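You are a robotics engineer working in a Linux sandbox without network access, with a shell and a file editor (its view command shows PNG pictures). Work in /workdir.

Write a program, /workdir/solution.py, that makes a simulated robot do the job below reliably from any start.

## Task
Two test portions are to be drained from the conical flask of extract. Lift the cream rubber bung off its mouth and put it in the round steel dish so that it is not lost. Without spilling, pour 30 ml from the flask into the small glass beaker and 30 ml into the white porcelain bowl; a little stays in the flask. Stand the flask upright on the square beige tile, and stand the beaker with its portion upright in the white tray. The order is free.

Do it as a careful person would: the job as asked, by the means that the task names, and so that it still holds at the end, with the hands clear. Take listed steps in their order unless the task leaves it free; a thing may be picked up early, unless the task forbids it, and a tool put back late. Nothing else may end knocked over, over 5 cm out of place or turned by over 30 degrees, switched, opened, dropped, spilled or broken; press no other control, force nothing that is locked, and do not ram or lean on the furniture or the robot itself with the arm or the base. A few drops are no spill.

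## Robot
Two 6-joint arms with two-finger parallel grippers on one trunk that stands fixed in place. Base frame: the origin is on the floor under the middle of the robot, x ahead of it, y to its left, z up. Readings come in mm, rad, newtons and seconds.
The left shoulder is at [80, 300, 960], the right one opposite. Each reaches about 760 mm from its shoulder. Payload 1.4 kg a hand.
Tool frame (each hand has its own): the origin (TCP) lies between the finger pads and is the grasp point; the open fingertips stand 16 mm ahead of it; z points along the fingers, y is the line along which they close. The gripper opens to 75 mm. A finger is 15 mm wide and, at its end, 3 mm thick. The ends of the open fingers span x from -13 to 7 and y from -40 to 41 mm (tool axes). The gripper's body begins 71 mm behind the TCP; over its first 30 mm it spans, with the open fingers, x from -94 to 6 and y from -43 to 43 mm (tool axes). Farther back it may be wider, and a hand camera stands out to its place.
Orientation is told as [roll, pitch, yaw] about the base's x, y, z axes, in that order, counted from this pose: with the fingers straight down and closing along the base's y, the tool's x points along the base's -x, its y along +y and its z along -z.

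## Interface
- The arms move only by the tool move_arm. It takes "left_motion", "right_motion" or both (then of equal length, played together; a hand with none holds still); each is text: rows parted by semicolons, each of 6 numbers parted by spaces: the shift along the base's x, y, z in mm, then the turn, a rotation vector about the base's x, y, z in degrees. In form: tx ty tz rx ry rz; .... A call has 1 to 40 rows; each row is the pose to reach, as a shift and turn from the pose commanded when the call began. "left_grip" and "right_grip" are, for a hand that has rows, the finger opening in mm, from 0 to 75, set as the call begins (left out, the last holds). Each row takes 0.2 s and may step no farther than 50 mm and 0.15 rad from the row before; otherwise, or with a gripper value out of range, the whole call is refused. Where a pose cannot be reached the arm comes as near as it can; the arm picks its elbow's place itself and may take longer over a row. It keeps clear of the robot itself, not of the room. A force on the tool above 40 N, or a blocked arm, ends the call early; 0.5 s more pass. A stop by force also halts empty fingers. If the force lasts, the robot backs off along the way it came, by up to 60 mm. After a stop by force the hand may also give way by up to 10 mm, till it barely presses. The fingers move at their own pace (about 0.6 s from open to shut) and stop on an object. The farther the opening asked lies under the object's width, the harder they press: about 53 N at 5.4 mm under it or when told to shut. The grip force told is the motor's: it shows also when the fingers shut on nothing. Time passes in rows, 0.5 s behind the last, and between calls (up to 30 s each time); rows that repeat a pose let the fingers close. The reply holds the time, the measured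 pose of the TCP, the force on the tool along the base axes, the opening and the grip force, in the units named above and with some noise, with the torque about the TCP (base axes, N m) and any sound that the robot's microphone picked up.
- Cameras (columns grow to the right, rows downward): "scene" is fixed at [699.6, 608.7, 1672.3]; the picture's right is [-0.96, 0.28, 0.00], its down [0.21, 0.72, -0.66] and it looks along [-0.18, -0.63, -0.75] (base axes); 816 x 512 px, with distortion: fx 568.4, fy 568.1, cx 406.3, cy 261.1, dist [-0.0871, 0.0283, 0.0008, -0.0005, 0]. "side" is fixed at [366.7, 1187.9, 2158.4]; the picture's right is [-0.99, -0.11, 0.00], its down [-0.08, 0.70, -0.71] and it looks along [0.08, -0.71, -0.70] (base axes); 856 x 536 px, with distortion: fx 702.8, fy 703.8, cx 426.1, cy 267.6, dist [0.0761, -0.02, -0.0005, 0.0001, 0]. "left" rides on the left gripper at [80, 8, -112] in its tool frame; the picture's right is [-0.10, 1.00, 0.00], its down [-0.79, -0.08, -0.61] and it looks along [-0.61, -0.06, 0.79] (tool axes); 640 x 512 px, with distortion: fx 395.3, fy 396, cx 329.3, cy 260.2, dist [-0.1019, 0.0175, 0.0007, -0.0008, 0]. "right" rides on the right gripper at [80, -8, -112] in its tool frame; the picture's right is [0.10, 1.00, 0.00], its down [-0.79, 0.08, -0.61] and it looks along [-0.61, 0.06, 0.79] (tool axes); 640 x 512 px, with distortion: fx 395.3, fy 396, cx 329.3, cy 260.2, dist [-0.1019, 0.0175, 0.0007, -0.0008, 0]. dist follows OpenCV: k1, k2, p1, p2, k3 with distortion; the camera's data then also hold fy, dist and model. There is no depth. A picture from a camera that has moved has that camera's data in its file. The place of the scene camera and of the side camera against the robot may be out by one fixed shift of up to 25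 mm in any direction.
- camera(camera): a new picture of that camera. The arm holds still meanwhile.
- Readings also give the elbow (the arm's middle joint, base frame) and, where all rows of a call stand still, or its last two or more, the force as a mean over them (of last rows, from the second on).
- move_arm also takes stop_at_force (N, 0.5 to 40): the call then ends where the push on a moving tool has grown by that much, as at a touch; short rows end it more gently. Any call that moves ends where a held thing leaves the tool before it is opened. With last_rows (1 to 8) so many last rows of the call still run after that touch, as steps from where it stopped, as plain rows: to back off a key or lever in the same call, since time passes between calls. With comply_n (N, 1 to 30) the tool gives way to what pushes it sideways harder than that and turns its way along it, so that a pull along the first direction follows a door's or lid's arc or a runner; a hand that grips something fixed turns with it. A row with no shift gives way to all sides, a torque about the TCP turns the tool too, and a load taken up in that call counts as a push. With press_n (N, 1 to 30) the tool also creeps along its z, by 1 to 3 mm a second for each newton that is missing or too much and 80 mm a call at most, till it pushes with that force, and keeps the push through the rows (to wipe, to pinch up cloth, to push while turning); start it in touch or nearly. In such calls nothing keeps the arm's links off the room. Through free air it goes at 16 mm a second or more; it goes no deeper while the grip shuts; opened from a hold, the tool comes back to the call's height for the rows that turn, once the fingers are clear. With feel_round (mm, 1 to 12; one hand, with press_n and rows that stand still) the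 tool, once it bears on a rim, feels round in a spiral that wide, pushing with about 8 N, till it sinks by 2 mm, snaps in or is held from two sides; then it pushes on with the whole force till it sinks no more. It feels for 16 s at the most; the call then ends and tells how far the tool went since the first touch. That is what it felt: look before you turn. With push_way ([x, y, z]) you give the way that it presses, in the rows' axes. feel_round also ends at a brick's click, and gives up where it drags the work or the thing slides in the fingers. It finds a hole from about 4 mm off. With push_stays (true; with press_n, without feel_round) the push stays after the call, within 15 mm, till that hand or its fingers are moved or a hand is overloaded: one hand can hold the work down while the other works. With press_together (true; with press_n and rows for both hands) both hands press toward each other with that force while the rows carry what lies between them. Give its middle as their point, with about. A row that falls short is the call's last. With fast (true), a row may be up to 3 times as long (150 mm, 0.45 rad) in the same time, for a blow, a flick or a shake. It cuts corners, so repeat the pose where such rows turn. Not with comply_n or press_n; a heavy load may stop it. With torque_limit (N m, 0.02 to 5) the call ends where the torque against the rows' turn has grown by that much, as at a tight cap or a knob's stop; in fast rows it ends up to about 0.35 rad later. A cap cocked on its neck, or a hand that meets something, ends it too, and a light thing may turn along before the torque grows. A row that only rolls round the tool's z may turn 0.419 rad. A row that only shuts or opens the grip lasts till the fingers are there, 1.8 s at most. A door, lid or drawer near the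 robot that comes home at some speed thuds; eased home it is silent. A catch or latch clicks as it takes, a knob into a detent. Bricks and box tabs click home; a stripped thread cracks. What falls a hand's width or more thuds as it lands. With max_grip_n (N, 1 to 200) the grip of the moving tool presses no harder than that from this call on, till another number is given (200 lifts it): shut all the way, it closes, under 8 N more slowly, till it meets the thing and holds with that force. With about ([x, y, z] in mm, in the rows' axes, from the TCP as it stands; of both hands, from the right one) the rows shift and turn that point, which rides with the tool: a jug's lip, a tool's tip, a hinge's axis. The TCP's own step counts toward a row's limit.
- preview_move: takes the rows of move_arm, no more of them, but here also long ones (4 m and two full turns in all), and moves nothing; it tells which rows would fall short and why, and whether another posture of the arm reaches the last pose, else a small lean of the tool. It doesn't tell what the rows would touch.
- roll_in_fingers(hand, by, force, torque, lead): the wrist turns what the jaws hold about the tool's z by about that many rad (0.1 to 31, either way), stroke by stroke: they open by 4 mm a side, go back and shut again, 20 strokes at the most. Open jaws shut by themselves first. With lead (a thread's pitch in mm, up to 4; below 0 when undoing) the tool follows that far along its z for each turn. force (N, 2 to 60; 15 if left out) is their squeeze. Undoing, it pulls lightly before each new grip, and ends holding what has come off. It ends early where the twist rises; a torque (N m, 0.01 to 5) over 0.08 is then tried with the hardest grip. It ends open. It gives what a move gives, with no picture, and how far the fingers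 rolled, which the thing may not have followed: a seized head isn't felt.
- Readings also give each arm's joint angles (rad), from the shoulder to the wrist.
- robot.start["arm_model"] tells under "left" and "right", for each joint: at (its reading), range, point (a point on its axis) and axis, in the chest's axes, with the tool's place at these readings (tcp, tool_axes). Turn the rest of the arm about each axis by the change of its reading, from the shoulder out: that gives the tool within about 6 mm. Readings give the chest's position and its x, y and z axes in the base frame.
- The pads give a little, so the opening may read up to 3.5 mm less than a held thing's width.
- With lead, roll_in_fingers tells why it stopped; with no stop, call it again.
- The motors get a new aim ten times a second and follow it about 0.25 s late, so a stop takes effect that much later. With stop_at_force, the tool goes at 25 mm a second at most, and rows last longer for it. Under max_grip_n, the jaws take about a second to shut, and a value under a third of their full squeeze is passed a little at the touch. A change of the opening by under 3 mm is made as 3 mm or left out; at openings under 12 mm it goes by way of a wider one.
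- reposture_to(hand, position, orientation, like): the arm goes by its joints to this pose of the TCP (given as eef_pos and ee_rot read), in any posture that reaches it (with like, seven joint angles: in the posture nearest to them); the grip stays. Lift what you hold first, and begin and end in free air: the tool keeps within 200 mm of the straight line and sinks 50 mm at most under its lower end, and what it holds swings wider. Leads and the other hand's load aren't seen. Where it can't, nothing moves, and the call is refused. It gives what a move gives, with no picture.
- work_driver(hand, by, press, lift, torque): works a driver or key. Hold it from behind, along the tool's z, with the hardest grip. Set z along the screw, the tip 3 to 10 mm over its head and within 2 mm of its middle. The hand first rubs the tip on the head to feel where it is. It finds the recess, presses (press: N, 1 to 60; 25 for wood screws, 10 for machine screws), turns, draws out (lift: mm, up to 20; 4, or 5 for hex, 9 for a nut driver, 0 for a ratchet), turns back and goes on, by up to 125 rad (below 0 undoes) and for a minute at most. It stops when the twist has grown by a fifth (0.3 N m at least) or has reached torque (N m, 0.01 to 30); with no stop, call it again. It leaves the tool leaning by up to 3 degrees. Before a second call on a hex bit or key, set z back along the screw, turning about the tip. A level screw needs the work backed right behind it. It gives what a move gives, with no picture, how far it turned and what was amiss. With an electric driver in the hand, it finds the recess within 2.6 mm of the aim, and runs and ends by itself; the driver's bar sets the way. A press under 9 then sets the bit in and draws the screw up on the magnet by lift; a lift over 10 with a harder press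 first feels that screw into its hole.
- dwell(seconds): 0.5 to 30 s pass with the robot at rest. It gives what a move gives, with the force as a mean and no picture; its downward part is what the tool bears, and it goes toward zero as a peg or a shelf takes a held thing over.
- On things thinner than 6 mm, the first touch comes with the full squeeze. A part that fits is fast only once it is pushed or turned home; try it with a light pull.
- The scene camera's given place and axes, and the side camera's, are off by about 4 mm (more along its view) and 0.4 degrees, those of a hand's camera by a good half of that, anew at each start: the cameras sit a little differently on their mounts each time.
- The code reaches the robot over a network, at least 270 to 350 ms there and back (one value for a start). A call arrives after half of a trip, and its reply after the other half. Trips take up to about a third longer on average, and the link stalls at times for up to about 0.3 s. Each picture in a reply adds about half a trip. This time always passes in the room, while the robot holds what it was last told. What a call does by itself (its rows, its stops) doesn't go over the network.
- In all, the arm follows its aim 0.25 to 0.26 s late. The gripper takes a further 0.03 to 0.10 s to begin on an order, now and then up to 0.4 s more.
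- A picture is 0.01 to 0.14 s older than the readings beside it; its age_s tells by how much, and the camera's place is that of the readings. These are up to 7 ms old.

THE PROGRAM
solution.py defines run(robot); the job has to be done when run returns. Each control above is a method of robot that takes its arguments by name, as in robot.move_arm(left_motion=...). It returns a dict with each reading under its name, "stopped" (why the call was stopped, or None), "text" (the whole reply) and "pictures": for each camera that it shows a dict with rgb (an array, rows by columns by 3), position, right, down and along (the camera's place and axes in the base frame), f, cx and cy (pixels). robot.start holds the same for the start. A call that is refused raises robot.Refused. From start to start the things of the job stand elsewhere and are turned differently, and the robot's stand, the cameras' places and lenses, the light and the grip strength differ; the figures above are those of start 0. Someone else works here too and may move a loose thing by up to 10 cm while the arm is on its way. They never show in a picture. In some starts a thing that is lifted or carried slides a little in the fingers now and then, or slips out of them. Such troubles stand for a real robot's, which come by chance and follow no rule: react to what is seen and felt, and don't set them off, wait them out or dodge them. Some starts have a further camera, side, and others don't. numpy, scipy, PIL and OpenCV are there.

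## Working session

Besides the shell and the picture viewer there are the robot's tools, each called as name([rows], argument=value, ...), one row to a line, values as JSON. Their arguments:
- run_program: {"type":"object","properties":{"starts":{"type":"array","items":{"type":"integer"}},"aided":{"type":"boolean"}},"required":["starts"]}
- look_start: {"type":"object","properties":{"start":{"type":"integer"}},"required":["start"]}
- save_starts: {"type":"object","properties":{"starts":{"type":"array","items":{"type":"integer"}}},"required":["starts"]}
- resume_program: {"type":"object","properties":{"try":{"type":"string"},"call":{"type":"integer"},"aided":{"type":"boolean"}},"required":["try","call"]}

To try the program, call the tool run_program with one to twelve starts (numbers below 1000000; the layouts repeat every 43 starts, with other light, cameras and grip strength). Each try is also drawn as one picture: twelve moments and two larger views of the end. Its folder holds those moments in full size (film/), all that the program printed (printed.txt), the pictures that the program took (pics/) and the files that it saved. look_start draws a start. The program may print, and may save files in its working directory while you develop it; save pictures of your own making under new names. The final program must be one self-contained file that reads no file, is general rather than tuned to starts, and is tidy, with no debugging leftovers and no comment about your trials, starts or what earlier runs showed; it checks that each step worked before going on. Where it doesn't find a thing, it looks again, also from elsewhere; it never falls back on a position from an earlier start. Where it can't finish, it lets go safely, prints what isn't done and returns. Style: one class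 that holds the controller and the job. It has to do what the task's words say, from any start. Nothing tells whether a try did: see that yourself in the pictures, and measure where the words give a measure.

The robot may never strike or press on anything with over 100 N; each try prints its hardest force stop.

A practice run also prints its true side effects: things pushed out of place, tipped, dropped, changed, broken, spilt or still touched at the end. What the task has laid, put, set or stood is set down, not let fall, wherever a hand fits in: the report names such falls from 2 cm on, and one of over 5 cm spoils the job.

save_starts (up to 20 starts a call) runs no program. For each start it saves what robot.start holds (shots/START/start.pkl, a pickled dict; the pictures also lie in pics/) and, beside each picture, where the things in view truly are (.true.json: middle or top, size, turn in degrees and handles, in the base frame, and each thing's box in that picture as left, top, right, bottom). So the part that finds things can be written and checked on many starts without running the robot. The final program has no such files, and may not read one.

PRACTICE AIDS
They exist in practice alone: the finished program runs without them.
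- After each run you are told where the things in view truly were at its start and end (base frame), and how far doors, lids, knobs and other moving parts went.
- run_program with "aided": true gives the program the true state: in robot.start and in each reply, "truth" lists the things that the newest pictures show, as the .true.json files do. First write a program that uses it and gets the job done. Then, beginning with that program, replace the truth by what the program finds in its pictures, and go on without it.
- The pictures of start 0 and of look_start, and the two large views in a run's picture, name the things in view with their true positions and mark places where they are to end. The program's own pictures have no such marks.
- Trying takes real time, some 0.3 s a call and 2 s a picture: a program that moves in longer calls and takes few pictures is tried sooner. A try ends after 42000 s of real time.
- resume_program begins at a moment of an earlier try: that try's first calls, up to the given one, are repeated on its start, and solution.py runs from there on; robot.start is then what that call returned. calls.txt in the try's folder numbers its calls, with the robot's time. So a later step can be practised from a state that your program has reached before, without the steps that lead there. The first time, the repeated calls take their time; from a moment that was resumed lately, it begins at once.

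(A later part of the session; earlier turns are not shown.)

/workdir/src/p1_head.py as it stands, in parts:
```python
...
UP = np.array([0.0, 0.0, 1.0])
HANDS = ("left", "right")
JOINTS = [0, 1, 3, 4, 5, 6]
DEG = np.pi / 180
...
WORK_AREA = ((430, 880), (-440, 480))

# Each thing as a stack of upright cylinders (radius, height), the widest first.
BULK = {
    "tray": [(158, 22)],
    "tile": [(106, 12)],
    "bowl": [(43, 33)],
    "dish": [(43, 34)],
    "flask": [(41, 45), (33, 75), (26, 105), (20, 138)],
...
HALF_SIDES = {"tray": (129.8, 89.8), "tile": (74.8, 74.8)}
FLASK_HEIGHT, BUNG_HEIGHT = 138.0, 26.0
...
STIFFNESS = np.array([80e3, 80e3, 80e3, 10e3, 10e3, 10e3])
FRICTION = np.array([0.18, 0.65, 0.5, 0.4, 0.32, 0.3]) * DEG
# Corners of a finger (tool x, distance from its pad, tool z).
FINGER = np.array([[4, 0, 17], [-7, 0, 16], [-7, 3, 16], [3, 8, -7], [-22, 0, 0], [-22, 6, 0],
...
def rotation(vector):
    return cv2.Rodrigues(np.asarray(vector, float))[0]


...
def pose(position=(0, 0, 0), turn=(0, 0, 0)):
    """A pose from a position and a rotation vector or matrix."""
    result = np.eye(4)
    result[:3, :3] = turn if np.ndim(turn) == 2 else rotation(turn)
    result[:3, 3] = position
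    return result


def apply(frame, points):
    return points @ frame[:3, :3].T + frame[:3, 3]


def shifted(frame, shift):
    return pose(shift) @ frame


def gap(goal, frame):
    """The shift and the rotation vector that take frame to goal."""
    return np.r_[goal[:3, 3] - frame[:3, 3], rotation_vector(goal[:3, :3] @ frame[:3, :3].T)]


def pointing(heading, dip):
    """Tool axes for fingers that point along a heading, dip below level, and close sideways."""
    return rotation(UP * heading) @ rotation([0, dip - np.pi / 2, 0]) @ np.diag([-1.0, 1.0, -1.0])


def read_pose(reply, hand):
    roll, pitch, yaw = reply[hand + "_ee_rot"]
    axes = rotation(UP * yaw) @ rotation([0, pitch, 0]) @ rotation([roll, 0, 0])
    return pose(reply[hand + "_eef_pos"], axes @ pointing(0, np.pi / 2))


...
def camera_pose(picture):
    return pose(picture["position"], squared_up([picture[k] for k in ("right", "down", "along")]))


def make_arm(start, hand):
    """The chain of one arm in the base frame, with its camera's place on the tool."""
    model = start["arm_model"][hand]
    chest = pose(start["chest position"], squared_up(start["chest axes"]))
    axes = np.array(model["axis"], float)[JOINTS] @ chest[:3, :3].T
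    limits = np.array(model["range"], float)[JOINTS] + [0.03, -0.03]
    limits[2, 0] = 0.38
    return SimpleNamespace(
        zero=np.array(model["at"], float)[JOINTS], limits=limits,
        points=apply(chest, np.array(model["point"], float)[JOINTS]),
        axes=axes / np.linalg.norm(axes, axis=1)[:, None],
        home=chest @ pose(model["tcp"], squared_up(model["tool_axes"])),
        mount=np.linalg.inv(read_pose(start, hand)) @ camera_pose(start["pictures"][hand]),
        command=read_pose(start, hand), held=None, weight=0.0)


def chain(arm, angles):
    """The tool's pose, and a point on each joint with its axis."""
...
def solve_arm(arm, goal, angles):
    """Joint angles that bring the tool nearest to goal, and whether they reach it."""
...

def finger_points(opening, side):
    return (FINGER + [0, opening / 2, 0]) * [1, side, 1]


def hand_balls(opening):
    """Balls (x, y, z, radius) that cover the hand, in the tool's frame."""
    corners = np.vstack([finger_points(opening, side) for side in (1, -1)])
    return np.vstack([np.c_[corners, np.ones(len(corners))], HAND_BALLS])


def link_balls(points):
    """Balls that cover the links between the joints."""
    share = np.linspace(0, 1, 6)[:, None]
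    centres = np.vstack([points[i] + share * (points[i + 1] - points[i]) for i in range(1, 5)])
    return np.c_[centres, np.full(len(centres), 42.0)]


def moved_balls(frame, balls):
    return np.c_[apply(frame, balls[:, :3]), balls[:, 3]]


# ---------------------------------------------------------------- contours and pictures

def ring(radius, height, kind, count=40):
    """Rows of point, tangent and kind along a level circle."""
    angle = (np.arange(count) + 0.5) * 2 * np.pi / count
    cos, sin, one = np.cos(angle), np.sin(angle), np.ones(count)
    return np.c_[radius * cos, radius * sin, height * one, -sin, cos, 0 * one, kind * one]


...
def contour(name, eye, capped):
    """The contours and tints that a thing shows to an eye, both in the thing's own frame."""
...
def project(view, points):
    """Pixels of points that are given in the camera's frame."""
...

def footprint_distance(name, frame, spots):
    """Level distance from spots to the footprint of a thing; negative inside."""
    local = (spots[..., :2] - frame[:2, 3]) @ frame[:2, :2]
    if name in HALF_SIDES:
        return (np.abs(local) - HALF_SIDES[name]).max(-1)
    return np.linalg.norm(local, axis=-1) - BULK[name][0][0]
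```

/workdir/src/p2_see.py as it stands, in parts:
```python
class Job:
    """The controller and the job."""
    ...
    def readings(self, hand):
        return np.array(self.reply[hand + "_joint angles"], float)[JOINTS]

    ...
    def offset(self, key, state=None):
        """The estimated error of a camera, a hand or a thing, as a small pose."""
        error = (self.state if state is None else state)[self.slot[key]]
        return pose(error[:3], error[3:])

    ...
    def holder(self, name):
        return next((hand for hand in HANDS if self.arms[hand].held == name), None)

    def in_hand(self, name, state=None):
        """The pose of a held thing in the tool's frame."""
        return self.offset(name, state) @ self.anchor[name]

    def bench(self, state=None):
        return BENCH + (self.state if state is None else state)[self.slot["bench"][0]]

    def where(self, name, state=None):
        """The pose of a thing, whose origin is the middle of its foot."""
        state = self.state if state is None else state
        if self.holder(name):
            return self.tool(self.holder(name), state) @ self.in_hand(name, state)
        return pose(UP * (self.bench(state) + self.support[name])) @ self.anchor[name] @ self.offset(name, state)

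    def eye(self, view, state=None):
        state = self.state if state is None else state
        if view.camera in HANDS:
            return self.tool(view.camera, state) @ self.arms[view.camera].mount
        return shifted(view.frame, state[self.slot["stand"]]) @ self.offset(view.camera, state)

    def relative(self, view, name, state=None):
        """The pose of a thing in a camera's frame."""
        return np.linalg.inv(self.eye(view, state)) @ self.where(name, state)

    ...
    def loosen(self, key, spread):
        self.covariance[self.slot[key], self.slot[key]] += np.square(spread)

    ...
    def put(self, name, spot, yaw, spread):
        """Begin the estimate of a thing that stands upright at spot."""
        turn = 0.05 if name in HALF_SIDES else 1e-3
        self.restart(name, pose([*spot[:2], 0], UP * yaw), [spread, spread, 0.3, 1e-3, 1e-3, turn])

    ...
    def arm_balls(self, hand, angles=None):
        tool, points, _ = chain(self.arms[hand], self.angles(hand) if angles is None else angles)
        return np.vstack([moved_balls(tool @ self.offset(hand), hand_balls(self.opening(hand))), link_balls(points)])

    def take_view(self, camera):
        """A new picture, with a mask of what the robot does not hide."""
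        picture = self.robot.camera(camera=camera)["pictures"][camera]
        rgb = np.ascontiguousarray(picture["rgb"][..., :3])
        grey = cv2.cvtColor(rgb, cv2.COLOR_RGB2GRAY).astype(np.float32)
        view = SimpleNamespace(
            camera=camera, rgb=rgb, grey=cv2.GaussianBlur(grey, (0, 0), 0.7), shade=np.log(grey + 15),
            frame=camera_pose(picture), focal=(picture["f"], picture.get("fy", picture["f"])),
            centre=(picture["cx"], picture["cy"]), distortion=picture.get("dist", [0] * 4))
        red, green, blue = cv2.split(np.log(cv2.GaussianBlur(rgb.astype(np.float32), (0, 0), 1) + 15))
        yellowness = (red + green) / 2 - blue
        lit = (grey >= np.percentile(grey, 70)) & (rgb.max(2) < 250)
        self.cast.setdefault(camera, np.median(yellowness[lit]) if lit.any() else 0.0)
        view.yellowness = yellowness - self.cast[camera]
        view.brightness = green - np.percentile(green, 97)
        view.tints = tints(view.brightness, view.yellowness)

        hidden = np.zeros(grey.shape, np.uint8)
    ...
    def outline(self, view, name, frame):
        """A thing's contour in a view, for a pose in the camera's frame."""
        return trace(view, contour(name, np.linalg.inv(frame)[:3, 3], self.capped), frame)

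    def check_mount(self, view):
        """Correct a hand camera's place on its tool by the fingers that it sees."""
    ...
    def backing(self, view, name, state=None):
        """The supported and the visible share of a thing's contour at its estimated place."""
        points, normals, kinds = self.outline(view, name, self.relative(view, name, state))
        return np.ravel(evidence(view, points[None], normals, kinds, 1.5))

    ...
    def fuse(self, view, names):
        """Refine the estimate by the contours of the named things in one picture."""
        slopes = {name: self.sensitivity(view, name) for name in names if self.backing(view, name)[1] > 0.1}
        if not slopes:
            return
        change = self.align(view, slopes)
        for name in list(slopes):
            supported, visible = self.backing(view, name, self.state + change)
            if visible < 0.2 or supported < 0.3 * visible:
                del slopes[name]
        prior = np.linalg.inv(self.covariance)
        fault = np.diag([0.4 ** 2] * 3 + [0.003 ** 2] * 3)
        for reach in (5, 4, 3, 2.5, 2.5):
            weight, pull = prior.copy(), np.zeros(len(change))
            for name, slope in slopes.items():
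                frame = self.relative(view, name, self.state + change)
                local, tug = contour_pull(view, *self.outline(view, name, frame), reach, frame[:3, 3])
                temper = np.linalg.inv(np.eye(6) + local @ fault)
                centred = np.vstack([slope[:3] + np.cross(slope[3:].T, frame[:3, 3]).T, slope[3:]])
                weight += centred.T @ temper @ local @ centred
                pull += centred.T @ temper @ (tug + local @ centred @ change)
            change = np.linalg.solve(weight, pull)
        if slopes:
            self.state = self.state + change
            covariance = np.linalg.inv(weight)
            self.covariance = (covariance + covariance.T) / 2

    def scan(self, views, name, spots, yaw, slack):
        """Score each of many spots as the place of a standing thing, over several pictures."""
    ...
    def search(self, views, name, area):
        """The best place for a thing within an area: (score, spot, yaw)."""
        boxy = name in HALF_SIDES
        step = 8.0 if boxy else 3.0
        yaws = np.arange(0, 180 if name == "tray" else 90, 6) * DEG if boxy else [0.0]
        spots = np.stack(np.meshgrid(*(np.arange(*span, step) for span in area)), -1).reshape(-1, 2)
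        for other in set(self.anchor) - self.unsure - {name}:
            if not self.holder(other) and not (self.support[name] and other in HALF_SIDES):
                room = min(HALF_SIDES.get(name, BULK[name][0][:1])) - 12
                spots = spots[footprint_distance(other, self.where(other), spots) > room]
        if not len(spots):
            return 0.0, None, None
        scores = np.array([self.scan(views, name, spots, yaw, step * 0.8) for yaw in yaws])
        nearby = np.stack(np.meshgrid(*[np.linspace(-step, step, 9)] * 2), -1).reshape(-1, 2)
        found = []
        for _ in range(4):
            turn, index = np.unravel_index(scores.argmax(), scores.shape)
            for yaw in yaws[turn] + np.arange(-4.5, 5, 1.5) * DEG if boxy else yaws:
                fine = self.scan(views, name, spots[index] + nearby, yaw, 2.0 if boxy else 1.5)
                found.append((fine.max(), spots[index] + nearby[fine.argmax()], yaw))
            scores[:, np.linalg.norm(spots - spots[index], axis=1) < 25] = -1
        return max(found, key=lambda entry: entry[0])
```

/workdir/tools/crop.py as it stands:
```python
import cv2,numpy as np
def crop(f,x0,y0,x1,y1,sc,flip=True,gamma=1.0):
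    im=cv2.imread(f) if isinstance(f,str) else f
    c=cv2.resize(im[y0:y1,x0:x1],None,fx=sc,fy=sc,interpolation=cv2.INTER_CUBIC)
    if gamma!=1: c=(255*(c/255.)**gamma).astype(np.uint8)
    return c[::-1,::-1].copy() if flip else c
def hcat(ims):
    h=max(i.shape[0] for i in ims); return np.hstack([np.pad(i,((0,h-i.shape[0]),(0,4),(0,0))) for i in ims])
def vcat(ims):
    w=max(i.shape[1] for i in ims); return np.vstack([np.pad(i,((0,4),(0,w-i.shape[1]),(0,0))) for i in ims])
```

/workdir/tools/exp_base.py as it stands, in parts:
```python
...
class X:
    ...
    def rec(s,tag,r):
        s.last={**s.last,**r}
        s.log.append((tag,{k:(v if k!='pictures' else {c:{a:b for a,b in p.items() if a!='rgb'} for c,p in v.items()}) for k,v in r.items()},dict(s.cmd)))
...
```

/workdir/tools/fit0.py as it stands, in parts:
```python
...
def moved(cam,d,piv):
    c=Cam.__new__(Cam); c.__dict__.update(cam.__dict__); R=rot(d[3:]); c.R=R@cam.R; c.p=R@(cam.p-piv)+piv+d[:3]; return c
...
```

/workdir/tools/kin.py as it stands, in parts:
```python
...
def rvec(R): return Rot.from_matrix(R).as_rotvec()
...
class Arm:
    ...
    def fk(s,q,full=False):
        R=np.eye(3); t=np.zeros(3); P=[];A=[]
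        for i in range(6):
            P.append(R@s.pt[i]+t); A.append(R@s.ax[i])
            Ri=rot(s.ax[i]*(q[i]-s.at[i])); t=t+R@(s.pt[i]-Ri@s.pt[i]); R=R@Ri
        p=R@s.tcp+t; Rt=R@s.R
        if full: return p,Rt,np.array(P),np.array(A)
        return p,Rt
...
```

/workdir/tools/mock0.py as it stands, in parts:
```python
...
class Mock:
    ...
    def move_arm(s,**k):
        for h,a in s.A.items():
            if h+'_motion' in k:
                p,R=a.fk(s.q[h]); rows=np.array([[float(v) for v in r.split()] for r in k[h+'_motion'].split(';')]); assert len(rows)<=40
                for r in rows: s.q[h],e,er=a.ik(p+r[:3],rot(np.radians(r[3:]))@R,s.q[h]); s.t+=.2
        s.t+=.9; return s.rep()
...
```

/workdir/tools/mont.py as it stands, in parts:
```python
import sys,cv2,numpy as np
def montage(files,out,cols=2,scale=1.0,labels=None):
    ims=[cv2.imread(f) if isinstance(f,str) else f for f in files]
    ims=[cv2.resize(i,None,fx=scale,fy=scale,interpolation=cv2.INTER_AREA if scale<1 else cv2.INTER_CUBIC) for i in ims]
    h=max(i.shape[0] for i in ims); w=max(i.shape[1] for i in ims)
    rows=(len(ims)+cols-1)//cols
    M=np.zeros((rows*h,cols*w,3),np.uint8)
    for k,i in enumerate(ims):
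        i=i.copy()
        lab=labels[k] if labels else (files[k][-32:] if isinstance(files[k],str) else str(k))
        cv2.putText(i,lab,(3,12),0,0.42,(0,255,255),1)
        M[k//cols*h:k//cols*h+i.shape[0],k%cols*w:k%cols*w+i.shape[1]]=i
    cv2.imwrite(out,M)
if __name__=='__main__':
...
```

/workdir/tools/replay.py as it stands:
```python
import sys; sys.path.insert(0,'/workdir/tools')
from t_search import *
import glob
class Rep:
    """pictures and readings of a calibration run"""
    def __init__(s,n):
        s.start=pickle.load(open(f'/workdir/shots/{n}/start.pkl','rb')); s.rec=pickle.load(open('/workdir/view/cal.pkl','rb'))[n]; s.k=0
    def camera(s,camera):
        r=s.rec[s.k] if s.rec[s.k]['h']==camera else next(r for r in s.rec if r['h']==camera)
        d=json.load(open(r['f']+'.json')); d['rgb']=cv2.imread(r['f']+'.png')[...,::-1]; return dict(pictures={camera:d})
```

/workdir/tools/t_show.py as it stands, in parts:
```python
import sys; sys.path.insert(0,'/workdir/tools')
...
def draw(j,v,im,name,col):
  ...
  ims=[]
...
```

View /workdir/view/m.png

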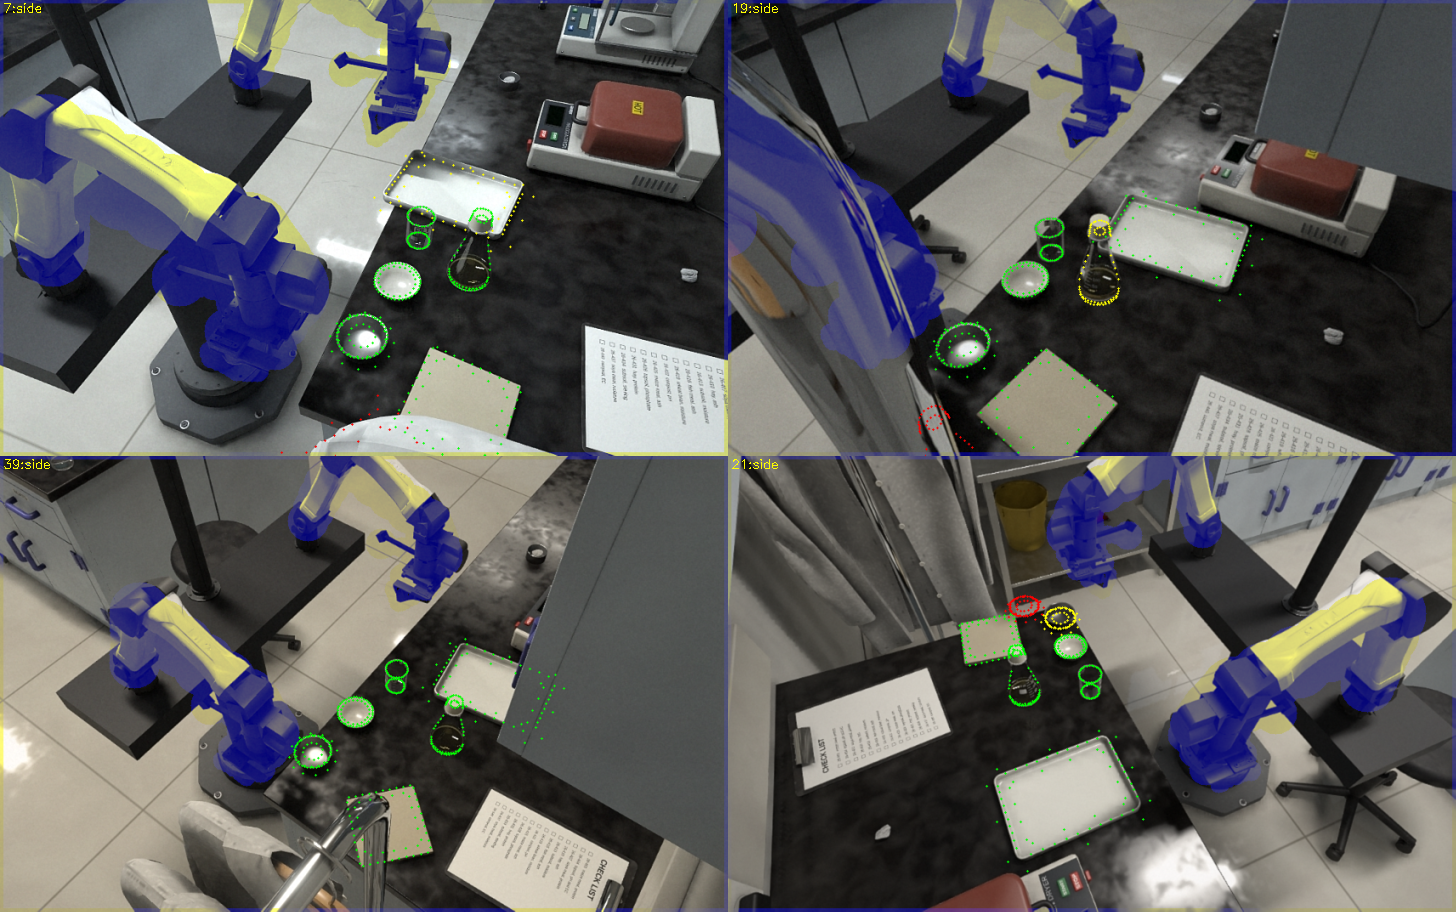

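```bash
cd /workdir; python3 - <<'E'
s=open('src/p1_head.py').read()
s=s.replace('''    limits[2, 0] = 0.38
    return SimpleNamespace(''','''    limits[2, 0] = 0.45
    mount = np.linalg.inv(read_pose(start, hand)) @ camera_pose(start["pictures"][hand])
    return SimpleNamespace(''')
s=s.replace('''        mount=np.linalg.inv(read_pose(start, hand)) @ camera_pose(start["pictures"][hand]),
        command=read_pose(start, hand), held=None, weight=0.0)''','''        told_mount=mount, mount=mount, aim=np.array(model["at"], float)[JOINTS], held=None, weight=0.0)''')
s=s.replace('''def finger_points(''','''def swing(base, start, goal):
    """Poses from start to goal on a way that swings round the upright axis through base."""
    ends = []
    for frame in (start, goal):
        heading = np.arctan2(*(frame[1::-1, 3] - base[1::-1]))
        ends.append((heading, np.linalg.inv(pose(base, UP * heading)) @ frame))
    (first, near), (last, far) = ends
    change, direct = gap(far, near), gap(goal, start)
    count = int(max(np.linalg.norm(direct[:3]) / 15, np.linalg.norm(direct[3:]) / 0.08)) + 1
    return [pose(base, UP * (first + share * (last - first)))
            @ pose(near[:3, 3] + share * change[:3], rotation(share * change[3:]) @ near[:3, :3])
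            for share in np.arange(1, count + 1) / count]


def paced(arm, path, speed):
    """A joint path resampled into rows that ease in and out; speed is in mm a row."""
    path = np.array(path)
    tools = [chain(arm, angles)[0] for angles in path]
    steps = [gap(after, before) for before, after in zip(tools, tools[1:])]
    lengths = [max(np.linalg.norm(step[:3]), 300 * np.linalg.norm(step[3:]), 1e-6) for step in steps]
    way = np.r_[0, np.cumsum(lengths)]
    count = max(int(way[-1] / speed) + 4, 4)
    pace = np.minimum(np.minimum(np.arange(count), np.arange(count)[::-1]) + 1, 4)
    marks = np.cumsum(pace) / pace.sum() * way[-1]
    return np.array([np.interp(marks, way, joint) for joint in path.T]).T


def finger_points(''')
s=s.replace('''# ---------------------------------------------------------------- contours and pictures''','''def thing_balls(name):
    """Balls that cover a carried thing, in its own frame."""
    levels = {"flask": [(33, 8, 8), (24, 35, 12), (14, 70, 14), (4, 100, 15), (14, 134, 5)],
              "beaker": [(19, 6, 6), (15, 35, 11), (22, 67, 6)]}[name]
    return np.vstack([np.c_[ring(radius, height, 0, 10)[:, :3], np.full(10, size)]
                      for radius, height, size in levels])


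# ---------------------------------------------------------------- contours and pictures''')
s=s.replace('''def footprint_distance(name, frame, spots):
    """Level distance from spots to the footprint of a thing; negative inside."""
    local = (spots[..., :2] - frame[:2, 3]) @ frame[:2, :2]
    if name in HALF_SIDES:
        return (np.abs(local) - HALF_SIDES[name]).max(-1)
    return np.linalg.norm(local, axis=-1) - BULK[name][0][0]
''','''def footprint_distance(name, frame, spots):
    """Level distance from spots to the footprint of a thing; negative inside."""
    local = (spots[..., :2] - frame[:2, 3]) @ frame[:2, :2]
    if name in HALF_SIDES:
        return (np.abs(local) - HALF_SIDES[name]).max(-1)
    return np.linalg.norm(local, axis=-1) - BULK[name][0][0]


def ball_distance(name, frame, balls, extra_height=0.0):
    """The least distance from balls to a standing thing."""
    aside = footprint_distance(name, frame, balls) + BULK[name][0][0]
    radii, heights = np.array(BULK[name], float).T
    heights[-1] += extra_height
    out, over = aside[:, None] - radii, balls[:, 2:3] - frame[2, 3] - heights
    distance = np.where((out > 0) & (over > 0), np.hypot(out, over), np.maximum(out, over))
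    return (distance - balls[:, 3:]).min()
''')
s=s.replace('''"tray": [(158, 22)],
    "tile": [(106, 12)],''','''"tray": [(90, 22)],
    "tile": [(75, 12)],''')
s=s.replace("# Each thing as a stack of upright cylinders (radius, height), the widest first.","# Each thing as a stack of (half width, height), the widest first; all but two are round.")
open('src/p1_head.py','w').write(s)

s=open('src/p2_see.py').read()
s=s.replace("room = min(HALF_SIDES.get(name, BULK[name][0][:1])) - 12","room = BULK[name][0][0] - 12")
s=s.replace('''            return self.tool(view.camera, state) @ self.arms[view.camera].mount
''','''            return self.tool(view.camera, state) @ view.nudge @ self.arms[view.camera].mount
''')
s=s.replace('''        red, green, blue =''','''        if camera in HANDS:
            arm = self.arms[camera]
            view.nudge = np.linalg.inv(chain(arm, self.readings(camera))[0]) @ view.frame @ np.linalg.inv(arm.told_mount)

        red, green, blue =''')
s=s.replace('''        if not slopes:
            return
        change''','''        if not slopes:
            return set()
        change''')
s=s.replace('''            self.covariance = (covariance + covariance.T) / 2
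''','''            self.covariance = (covariance + covariance.T) / 2
        return set(slopes)
''')
s+='''
    def find(self, views, name, area, least):
        """Take the best place in an area for a thing, if its score is above least."""
        score, spot, yaw = self.search(views, name, area)
        if score > least:
            self.put(name, spot, yaw, 5)
            self.unsure.discard(name)
            for view in views:
                self.fuse(view, [name])
        return score > least

    def discover(self, views):
        """Find the things that are still missing, laying each picture on those that are known."""
        aligned = []
        for view in views:
            if self.fuse(view, [name for name in self.anchor if name not in self.unsure]) or view.camera in self.fixed:
                aligned.append(view)
                for name in [name for name in BULK if name in self.unsure]:
                    self.find(aligned, name, WORK_AREA, 0.68 if len(aligned) == 1 else 0.62)
        for name in [name for name in BULK if name in self.unsure and len(aligned) > 1]:
            self.find(aligned, name, WORK_AREA, 0.45)

    def look(self, *hands):
        """Look with the fixed cameras and the given hands, and follow whatever has been moved.

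        Gives the views, and for each standing thing the supported and visible share of its contour.
        """
        views = [self.take_view(camera) for camera in self.fixed + list(hands)]
        standing = [name for name in self.anchor if not self.holder(name)]
        for name in standing:
            self.loosen(name, [0.5, 0.5, 0, 0, 0, 0.002 * (name in HALF_SIDES)])
        for view in views:
            self.fuse(view, standing)
        shares = {}
        for name in standing:
            supported, visible = sum(self.backing(view, name) for view in views)
            present = supported / (visible + 0.15)
            if visible > 0.4 and present < 0.55:
                area = [(centre - 125, centre + 125) for centre in self.where(name)[:2, 3]]
                self.find(views, name, area, max(present + 0.15, 0.45))
            shares[name] = np.array([self.backing(view, name) for view in views])
        return views, shares
'''
open('src/p2_see.py','w').write(s)
E
cat > src/p3_move.py <<'E'

    # ------------------------------------------------------------ moving

    def solve(self, hand, goal, seed=None):
        """True joint angles that put the tool at goal with room left for the joints' lag, or None."""
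        arm = self.arms[hand]
        angles, reached = solve_arm(arm, goal @ np.linalg.inv(self.offset(hand)),
                                    self.angles(hand) if seed is None else seed)
        read = angles - self.state[self.slot[hand + " joints"]]
        told = read + self.sag(hand, angles, arm.weight)
        inside = all(((value > arm.limits[:, 0]) & (value < arm.limits[:, 1])).all() for value in (read, told))
        return angles if reached and inside else None

    def solve_all(self, hand, goals, seed=None):
        """The joint path through a row of poses, or None."""
        path = []
        for goal in goals:
            seed = self.solve(hand, goal, seed)
            if seed is None:
                return None
            path.append(seed)
        return path

    def sag(self, hand, angles, weight):
        """How far the joints give under the weight (N) of what the hand holds."""
        arm = self.arms[hand]
        if not weight or arm.held not in BULK:
            return np.zeros(6)
        tool, points, axes = chain(arm, angles)
        centre = apply(tool @ self.in_hand(arm.held), UP * 0.33 * BULK[arm.held][-1][1])
        return (np.cross(centre - points, UP * weight) * axes).sum(1) / STIFFNESS

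    def room(self, hand, path, ignore=(), carried=None):
        """The least distance from the arm and its load to anything else, along a joint path."""
        name, grip = carried or (self.arms[hand].held, None)
        balls = []
        for angles in path:
            tool, points, _ = chain(self.arms[hand], angles)
            tool = tool @ self.offset(hand)
            opening = 2 * BULK[name][-1][0] if name in BULK else 75
            balls += [moved_balls(tool, hand_balls(opening)), link_balls(points)]
            if name in BULK:
                balls.append(moved_balls(tool @ (self.in_hand(name) if grip is None else grip), thing_balls(name)))
        balls = np.vstack(balls)
        distances = [np.inf if "bench" in ignore else (balls[:, 2] - balls[:, 3]).min() - self.bench()]
        for other in self.anchor:
            if other != name and other not in ignore and not self.holder(other):
                topped = other == ("flask" if self.capped else "dish")
                distances.append(ball_distance(other, self.where(other), balls, topped * BUNG_HEIGHT))
        if "arm" not in ignore:
            rest = self.arm_balls(HANDS[hand == "left"])[::2]
            apart = np.linalg.norm(balls[::3, None, :3] - rest[:, :3], axis=2) - balls[::3, 3:] - rest[:, 3]
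            distances.append(apart.min() - ARM_GAP)
        return min(distances)

    def send(self, hand, aims, **options):
        """Have an arm's motors follow a row of joint angles, as the readings count them."""
        arm = self.arms[hand]
        for first in range(0, len(aims), 40):
            origin, part = chain(arm, arm.aim)[0], aims[first:first + 40]
            rows = [gap(chain(arm, aim)[0], origin) / [1, 1, 1, DEG, DEG, DEG] for aim in part]
            before = self.readings(hand)
            self.reply = self.robot.move_arm(
                **{hand + "_motion": ";".join(" ".join(f"{value:.3f}" for value in row) for row in rows)}, **options)
            self.loosen(hand + " joints", 0.3 * DEG * np.sqrt(np.linalg.norm(self.readings(hand) - before)))
            self.loosen(hand, np.array([1, 1, 1, 0, 0, 0]) * np.sqrt(np.linalg.norm(self.readings(hand) - before)))
            arm.aim = part[-1]
            if self.reply["stopped"] or any("out of reach" in key for key in self.reply):
                arm.aim = self.readings(hand) + self.sag(hand, self.angles(hand), arm.weight)
                return False
        return True

    def follow(self, hand, path, weight=None, rest=2, **options):
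        """Go through true joint angles, row by row, aiming ahead for the load and the friction.

        With weight, the load that the arm is to bear changes to that on the way.
        """
        arm, last = self.arms[hand], self.angles(hand)
        error = last - self.readings(hand)
        excess = arm.aim - self.readings(hand) - self.sag(hand, last, arm.weight)
        play = np.clip(excess, -FRICTION, FRICTION)
        bias = excess - play
        weights = np.linspace(arm.weight, arm.weight if weight is None else weight, len(path) + 1)[1:]
        aims = []
        for angles, load in zip(path, weights):
            play = np.clip(play + 3 * (angles - last), -FRICTION, FRICTION)
            bias = bias * np.exp(-np.abs(angles - last).max() / 0.5)
            aim = angles - error + self.sag(hand, angles, load) + play + bias
            aims.append(np.clip(aim, *(arm.limits + [-0.025, 0.025]).T))
            last = angles
        arm.weight = weights[-1]
        return self.send(hand, aims + aims[-1:] * rest, **options)

    def run_path(self, hand, path, speed=None, **options):
        """Follow a joint path at a pace that suits what the hand holds."""
        speed = speed or (14 if self.arms[hand].held in BULK else 26)
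        return self.follow(hand, paced(self.arms[hand], [self.angles(hand)] + list(path), speed), **options)

    def straight(self, hand, goal, speed=8, **options):
        """Go the short way to a pose nearby."""
        path = self.solve_all(hand, swing(self.arms[hand].points[0], self.tool(hand), goal))
        return path is not None and self.run_path(hand, path, speed, **options)

    def settle(self, hand, goal, within=1.5):
        """Correct the tool's pose until it is within so many mm of goal; gives what is left."""
        for attempt in range(4):
            error = gap(goal, self.tool(hand))
            left = max(np.linalg.norm(error[:3]), 150 * np.linalg.norm(error[3:]))
            angles = self.solve(hand, goal)
            if left < within or attempt == 3 or angles is None:
                return left
            self.follow(hand, np.linspace(self.angles(hand), angles, 3)[1:])

    def route(self, hand, goal, margin=15, ignore=()):
        """A joint path to goal that keeps clear of everything, or None."""
        base, start = self.arms[hand].points[0], self.tool(hand)
        end = self.solve(hand, goal)
        if end is None:
            return None
        margin = min(margin, self.room(hand, [self.angles(hand)], ignore) - 2, max(self.room(hand, [end], ignore) - 2, 3))

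        def drawn_back(frame, height, pull):
            out = (frame[:3, 3] - base) * [1, 1, 0]
            pull = np.clip(np.linalg.norm(out) - 330, 0, pull)
            return shifted(frame, UP * max(self.bench() + height - frame[2, 3], 0) - pull * out / np.linalg.norm(out))

        for height in (0, 140, 190, 240, 290, 340):
            for pull in (0, 60, 130, 220):
                stops = [start, drawn_back(start, height, pull), drawn_back(goal, height, pull), goal]
                path = self.solve_all(hand, [frame for a, b in zip(stops, stops[1:]) for frame in swing(base, a, b)])
                if path is not None and self.room(hand, path, ignore) >= margin:
                    return path
        return None

    def travel(self, hand, goal, **options):
        """Go to a pose by a clear way."""
        path = self.route(hand, goal, **options)
        return path is not None and self.run_path(hand, path)

    def grip(self, hand, opening, force=200):
        """Move the fingers while the arm keeps still; gives the opening that they stop at."""
        self.send(hand, [self.arms[hand].aim] * (6 if opening == 0 else 3), **{hand + "_grip": opening}, max_grip_n=force)
        return self.opening(hand)

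    def heading(self, hand, point):
        """The direction from an arm's first joint to a point."""
        return np.arctan2(*(np.asarray(point)[1::-1] - self.arms[hand].points[0][1::-1]))

    def rest_pose(self, hand):
        """Drawn back from the bench, with the hand's camera on the things."""
        side = 1 if hand == "left" else -1
        return pose([330, 285 * side, self.bench() + 235], pointing(-20 * DEG * side, 52 * DEG))

    def vantage(self, hand, point, distance, elevation, turn=0.0):
        """The pose from which a hand's camera has a point in the clear part of its picture."""
        heading = self.heading(hand, point) + turn
        axes = pointing(heading, elevation + 19 * DEG)
        return pose(point - distance * pointing(heading, elevation)[:, 2] - axes @ self.arms[hand].mount[:3, 3], axes)

    def survey(self):
        """Draw the arms back and find all the things, looking from further places if need be."""
        for hand in HANDS:
            self.travel(hand, self.rest_pose(hand))
        views = [self.take_view(camera) for camera in self.fixed + list(HANDS)]
        for view in views[-2:]:
            self.check_mount(view)
        self.discover(views)
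        for turn, dip in ((15, 62), (-25, 62), (0, 42), (-35, 45)):
            if not self.unsure:
                break
            for hand, side in zip(HANDS, (1, -1)):
                frame = self.rest_pose(hand)
                self.travel(hand, pose(frame[:3, 3], pointing((turn - 20) * DEG * side, dip * DEG)))
            self.discover([self.take_view(camera) for camera in self.fixed + list(HANDS)])
        if self.unsure:
            raise RuntimeError("could not find the " + " and the ".join(sorted(self.unsure)))
E
sed -i 's/^# Corners of a finger (tool x/ARM_GAP = 35.0\n# Corners of a finger (tool x/' src/p1_head.py
cat > /tmp/a.py <<'E'
import sys; sys.path.insert(0,'/workdir/tools')
from replay import *
for n in (3,15,25,27,31,35):
  for cams in (['scene','side'],['scene'],['side']):
    R=Rep(n); j=Job(R); X=R.rec[0]['X']; j.reply=R.rec[0]['read']; t=time.time()
    vs=[j.take_view(c) for c in cams+list(HANDS)]
    for v in vs[-2:]: j.check_mount(v)
    j.discover(vs)
    print(n,cams,j.unsure,' '.join('%s %s'%(k[:2],(j.where(k)[:2,3]-X[k][:2]).round(0)) for k in j.anchor),'%.1f'%(j.bench()-788),'%.1fs'%(time.time()-t))
  print([ (np.linalg.inv(j.arms[h].told_mount)@j.arms[h].mount)[:3,3].round(1) for h in HANDS], {k:[round(b[0]/max(b[1],.01),2) for b in (j.backing(v,k) for v in vs) if b[1]>.3] for k in j.anchor})
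E
export OMP_NUM_THREADS=1 OPENBLAS_NUM_THREADS=1; python3 /tmp/a.py | sed 's/np.float64//g'
```

```text
3 ['scene', 'side'] set() tr [-5.  1.] ti [-3.  3.] bo [-2.  2.] di [-1.  3.] fl [-3.  2.] be [-3.  2.] 0.6 2.5s
3 ['scene'] set() tr [-5.  1.] ti [-3.  3.] bo [-3.  2.] di [-2.  3.] fl [-3.  2.] be [-3.  2.] 0.7 2.2s
3 ['side'] set() tr [10. 10.] ti [14. 12.] bo [13.  9.] di [15. 10.] fl [13. 10.] be [13. 10.] -0.1 2.9s
[array([-2. , -0.6, -2.2]), array([ 0.1, -0.7, -2.8])] {'tray': [(0.99), (0.74)], 'tile': [(1.0), (0.87), (1.0)], 'bowl': [(1.0), (1.0), (1.0)], 'dish': [(0.83), (0.69)], 'flask': [(0.91), (0.79), (0.9)], 'beaker': [(0.42), (0.9), (0.5)]}
15 ['scene', 'side'] {'beaker'} tr [10. 17.] ti [4. 4.] bo [1. 6.] di [2. 2.] fl [4. 7.] -1.1 7.5s
15 ['scene'] {'beaker'} tr [8. 9.] ti [5. 5.] bo [1. 6.] di [2. 2.] fl [3. 8.] -1.0 5.1s
15 ['side'] set() tr [  3. -10.] ti [  3. -10.] bo [ 3. -9.] be [  4. -10.] di [  4. -10.] fl [ 2. -9.] 0.3 3.7s
[array([ 0.5, -1.8,  1.6]), array([-2.3,  2.7,  2. ])] {'tray': [(0.89), (0.71)], 'tile': [(0.85), (1.0), (1.0)], 'bowl': [(1.0), (1.0)], 'beaker': [(0.89), (0.89)], 'dish': [(0.68), (0.67)], 'flask': [(0.73), (0.48), (0.86)]}
25 ['scene', 'side'] set() tr [10.  6.] ti [11.  7.] bo [9. 6.] fl [10.  8.] be [9. 7.] di [9. 4.] 0.9 2.8s
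25 ['scene'] set() tr [13.  8.] ti [12.  7.] bo [9. 6.] fl [10.  9.] be [9. 7.] di [8. 4.] 0.7 2.7s
25 ['side'] set() tr [  8. -14.] ti [  1. -26.] bo [ -2. -13.] di [ -3. -17.] fl [  7. -15.] be [  2. -16.] -1.0 5.6s
[array([ 0.8, -0.4,  0.9]), array([ 1.5, -0.3,  1.9])] {'tray': [(0.97), (0.69)], 'tile': [(0.84), (0.9), (0.87)], 'bowl': [(1.0), (1.0), (1.0)], 'dish': [(0.7), (0.59)], 'flask': [(0.68), (0.54), (0.46)], 'beaker': [(0.41), (0.77), (0.89)]}
27 ['scene', 'side'] set() ti [ 3. 13.] bo [ 1. 10.] di [3. 9.] fl [ 0. 10.] be [ 1. 11.] tr [-2. 11.] 0.7 3.9s
27 ['scene'] set() ti [ 4. 15.] bo [ 1. 10.] di [ 3. 10.] fl [-0. 11.] be [ 0. 11.] tr [-3. 12.] 1.1 3.6s
27 ['side'] set() bo [-7.  6.] fl [-7.  6.] tr [-8.  7.] ti [-7.  9.] di [-6.  5.] be [-7.  7.] 0.8 5.0s
[array([-1.4,  0.2, -3.1]), array([-0.1,  1.8,  0.1])] {'bowl': [(0.9), (1.0)], 'flask': [(0.84), (0.73), (0.9)], 'tray': [(0.66), (0.74), (0.58)], 'tile': [(0.73), (1.0)], 'dish': [(0.73), (0.42)], 'beaker': [(0.77), (0.98), (0.48)]}
31 ['scene', 'side'] set() tr [1. 4.] ti [3. 7.] bo [3. 4.] di [4. 6.] fl [2. 7.] be [3. 4.] -0.0 2.7s
31 ['scene'] set() tr [-1.  5.] ti [4. 8.] bo [3. 4.] di [5. 6.] fl [2. 8.] be [2. 3.] -0.1 2.4s
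31 ['side'] set() tr [  0. -14.] ti [ -1. -13.] bo [  0. -11.] fl [ -0. -12.] di [ 0. -9.] be [  1. -11.] -0.1 3.1s
[array([ 0.3,  0.2, -3.8]), array([-0.9,  0.4,  3.9])] {'tray': [(0.99), (0.77)], 'tile': [(0.86), (0.99), (0.99)], 'bowl': [(0.81), (1.0)], 'flask': [(0.82), (0.94), (0.87)], 'dish': [(0.76), (0.73), (0.73)], 'beaker': [(0.76), (0.85)]}
35 ['scene', 'side'] set() ti [ 14. -15.] bo [ 14. -12.] di [ 13. -13.] fl [ 13. -13.] be [ 14. -13.] tr [ 14. -13.] 0.3 3.8s
35 ['scene'] set() ti [ 14. -15.] bo [ 14. -12.] di [ 13. -13.] fl [ 14. -13.] be [ 15. -13.] tr [ 13. -13.] 0.6 3.5s
35 ['side'] set() tr [-4. -7.] bo [-6. -7.] fl [-6. -7.] be [-5. -7.] ti [-6. -8.] di [-7. -7.] 0.7 3.2s
[array([-0.3,  0.1, -3.7]), array([-0.2,  0. ,  3.4])] {'tray': [(0.82), (0.73)], 'bowl': [(1.0), (0.97), (1.0)], 'flask': [(0.81), (0.58), (0.63)], 'beaker': [(0.85), (0.92), (0.87)], 'tile': [(0.64), (0.77), (0.92)], 'dish': [(0.68), (0.73)]}
```

```bash
cd /workdir; cat > /tmp/a.py <<'E'
import sys; sys.path.insert(0,'/workdir/tools')
from fit0 import *
np.set_printoptions(precision=1,suppress=True,linewidth=200)
D=pickle.load(open('/workdir/view/cal2.pkl','rb')); O=[]
for s,rec in D.items():
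    st=pickle.load(open('/workdir/shots/%d/start.pkl'%s,'rb'))
    for h in ('left','right'):
        A=Arm(st,h); rs=[r for r in rec if r['h']==h and r.get('good')]; mp,mR=rs[0]['mount']; E=[]
        for r in rs:
            p,R=A.fk(r['q']); Rt=r['cam'].R@mR.T; E.append(np.r_[r['cam'].p-Rt@mp-p,np.degrees(rvec(Rt@R.T))])
        E=np.array(E); off=rs[0]['off']; print(s,h[0],E.mean(0),E.std(0),'start',A.fk(A.at+off)[0]-A.tcp,'first',E[0][:3]); O.append(E)
print(np.sqrt((np.vstack(O)**2).mean(0)))
E
python3 /tmp/a.py
cat > /tmp/b.py <<'E'
import sys; sys.path.insert(0,'/workdir/tools')
from replay import *
from t_show import draw
from mont import montage
n=15
R=Rep(n); j=Job(R); X=R.rec[0]['X']; j.reply=R.rec[0]['read']
vs=[j.take_view(c) for c in ['scene']+list(HANDS)]
of=j.find
def f(views,name,area,least):
    r=j.search(views,name,area); print(len(views),name,round(r[0],2),r[1]-X[name][:2]); return of(views,name,area,least)
j.find=f
j.discover(vs); ims=[]
for v in vs:
    im=v.rgb[...,::-1].copy()
    for k in j.anchor: draw(j,v,im,k,(0,255,0))
    ims.append(im)
montage([ims[0][100:,350:],ims[1][:300],ims[2][:300]],'/workdir/view/m.png',3,0.9)
E
python3 /tmp/b.py
```

```text
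3 l [-0.3 -0.2 -4.6  5.   0.2 -1.3] [1.9 1.8 2.7 0.3 1.1 0.5] start [-2.3  4.3  0.3] first [-1.8  0.7 -3.8]
3 r [-4.2 -1.2  0.6  0.9  0.4 -2.6] [2.  2.4 0.8 0.6 0.6 0.5] start [-4.3  1.2  1.9] first [-4.1  1.7  0.8]
15 l [-0.  -0.9 -0.5  1.7 -1.   2.4] [1.9 1.6 3.1 0.4 0.9 0.4] start [0.3 1.3 0.1] first [-0.4  2.7  0.1]
15 r [ 4.9 -4.1 -3.7 -1.9  1.3 -1.8] [2.8 2.8 3.9 0.9 0.6 0.2] start [-0.4 -6.   1. ] first [ 4.9 -1.3 -7.1]
25 l [-2.1  1.3  5.2 -2.1 -1.6 -0.5] [0.9 1.9 1.4 0.2 0.4 0.1] start [ 0.8 -1.   1.7] first [-0.8 -0.2  6.5]
25 r [-1.   0.9 -3.9  1.5  1.9 -1.2] [2.7 2.7 2.7 0.7 0.6 0.4] start [-2.3  2.4 -2. ] first [-0.2  6.  -3.6]
27 l [-6.2 -0.5  2.6 -1.5 -0.6  2.5] [1.3 3.2 1.8 0.6 0.7 0.5] start [-2.9 -2.6  3.7] first [-7.6 -3.1  2.6]
27 r [-0.3 -1.8 -1.3  0.6  1.6 -1.6] [1.8 2.4 1.2 0.6 0.7 0.4] start [-2.8 -0.6  0.6] first [ 0.7  1.  -2.2]
31 l [ 0.1  5.3 -6.  -0.5  3.4  3.6] [3.3 3.9 3.5 1.2 1.2 0.4] start [-7.2  2.2 -1.3] first [-3.7  2.7 -9.2]
31 r [-5.2  9.1 11.   1.8 -3.6 -2.5] [4.1 3.  2.9 0.9 0.8 0.3] start [5.8 5.  1.4] first [-4.8  2.5 12. ]
35 l [-7.  -1.4 12.   0.3 -3.4 -2. ] [2.6 3.2 2.5 0.7 0.6 0.4] start [-1.5 -1.7  6.3] first [-6.5  3.  12.5]
35 r [ 4.2  0.3 -4.9 -1.8  0.6  2. ] [1.7 2.8 2.8 0.7 0.6 0.3] start [ 0.9 -1.9 -1.7] first [ 2.6  0.5 -0.1]
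[4.7 4.4 6.5 2.1 2.2 2.2]
1 tray 0.8 [10. 18.]
1 tile 0.82 [6. 3.]
1 bowl 0.87 [-0.75  6.5 ]
1 dish 0.53 [4.5 3.5]
1 flask 0.61 [5.25 7.75]
1 beaker 0.62 [ 1.75 12.  ]
2 dish 0.53 [3.  0.5]
2 flask 0.53 [5.25 8.5 ]
2 beaker 0.53 [3.25 9.  ]
3 dish 0.59 [1.5  2.75]
3 flask 0.63 [3.75 8.5 ]
3 beaker 0.55 [1.75 7.5 ]
3 dish 0.59 [2.25 3.5 ]
3 beaker 0.54 [2.5 9. ]
```

View /workdir/view/m.png

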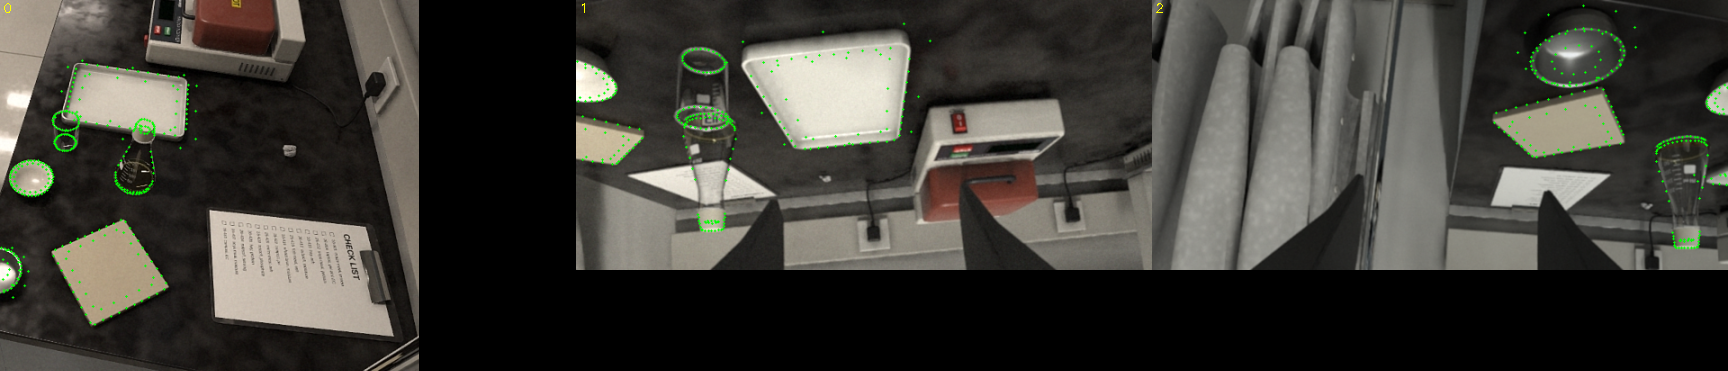

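```bash
cd /workdir; cat > /tmp/b.py <<'E'
import sys; sys.path.insert(0,'/workdir/tools')
from replay import *
from crop import *
ims=[]
for n,cam in ((15,'scene'),(15,'left'),(25,'side'),(27,'scene')):
    R=Rep(n); j=Job(R); X=R.rec[0]['X']; j.reply=R.rec[0]['read']
    for k in X: j.put(k,X[k],X[k][2],.5)
    v=j.take_view(cam); j.fuse(v,list(X))
    pts,nr,kd=j.outline(v,'tray',j.relative(v,'tray')); u=project(v,pts); lo=np.maximum(u.min(0)-5,0).astype(int); hi=(u.max(0)+5).astype(int); k=600/(hi-lo)[0]
    im=cv2.resize(v.rgb[lo[1]:hi[1],lo[0]:hi[0],::-1],None,fx=k,fy=k,interpolation=cv2.INTER_CUBIC)
    for p in (u-lo+.5)*k-.5: cv2.circle(im,(int(p[0]+.5),int(p[1]+.5)),2,(0,0,255),-1)
    ims.append(im); print(j.backing(v,'tray'))
cv2.imwrite('/workdir/view/m.png',vcat([hcat(ims[:2]),hcat(ims[2:])]))
E
python3 /tmp/b.py
```

```text
[0.89306019 1.        ]
[0.69813113 1.        ]
[0.59613364 0.69347429]
[0.99673246 1.        ]
```

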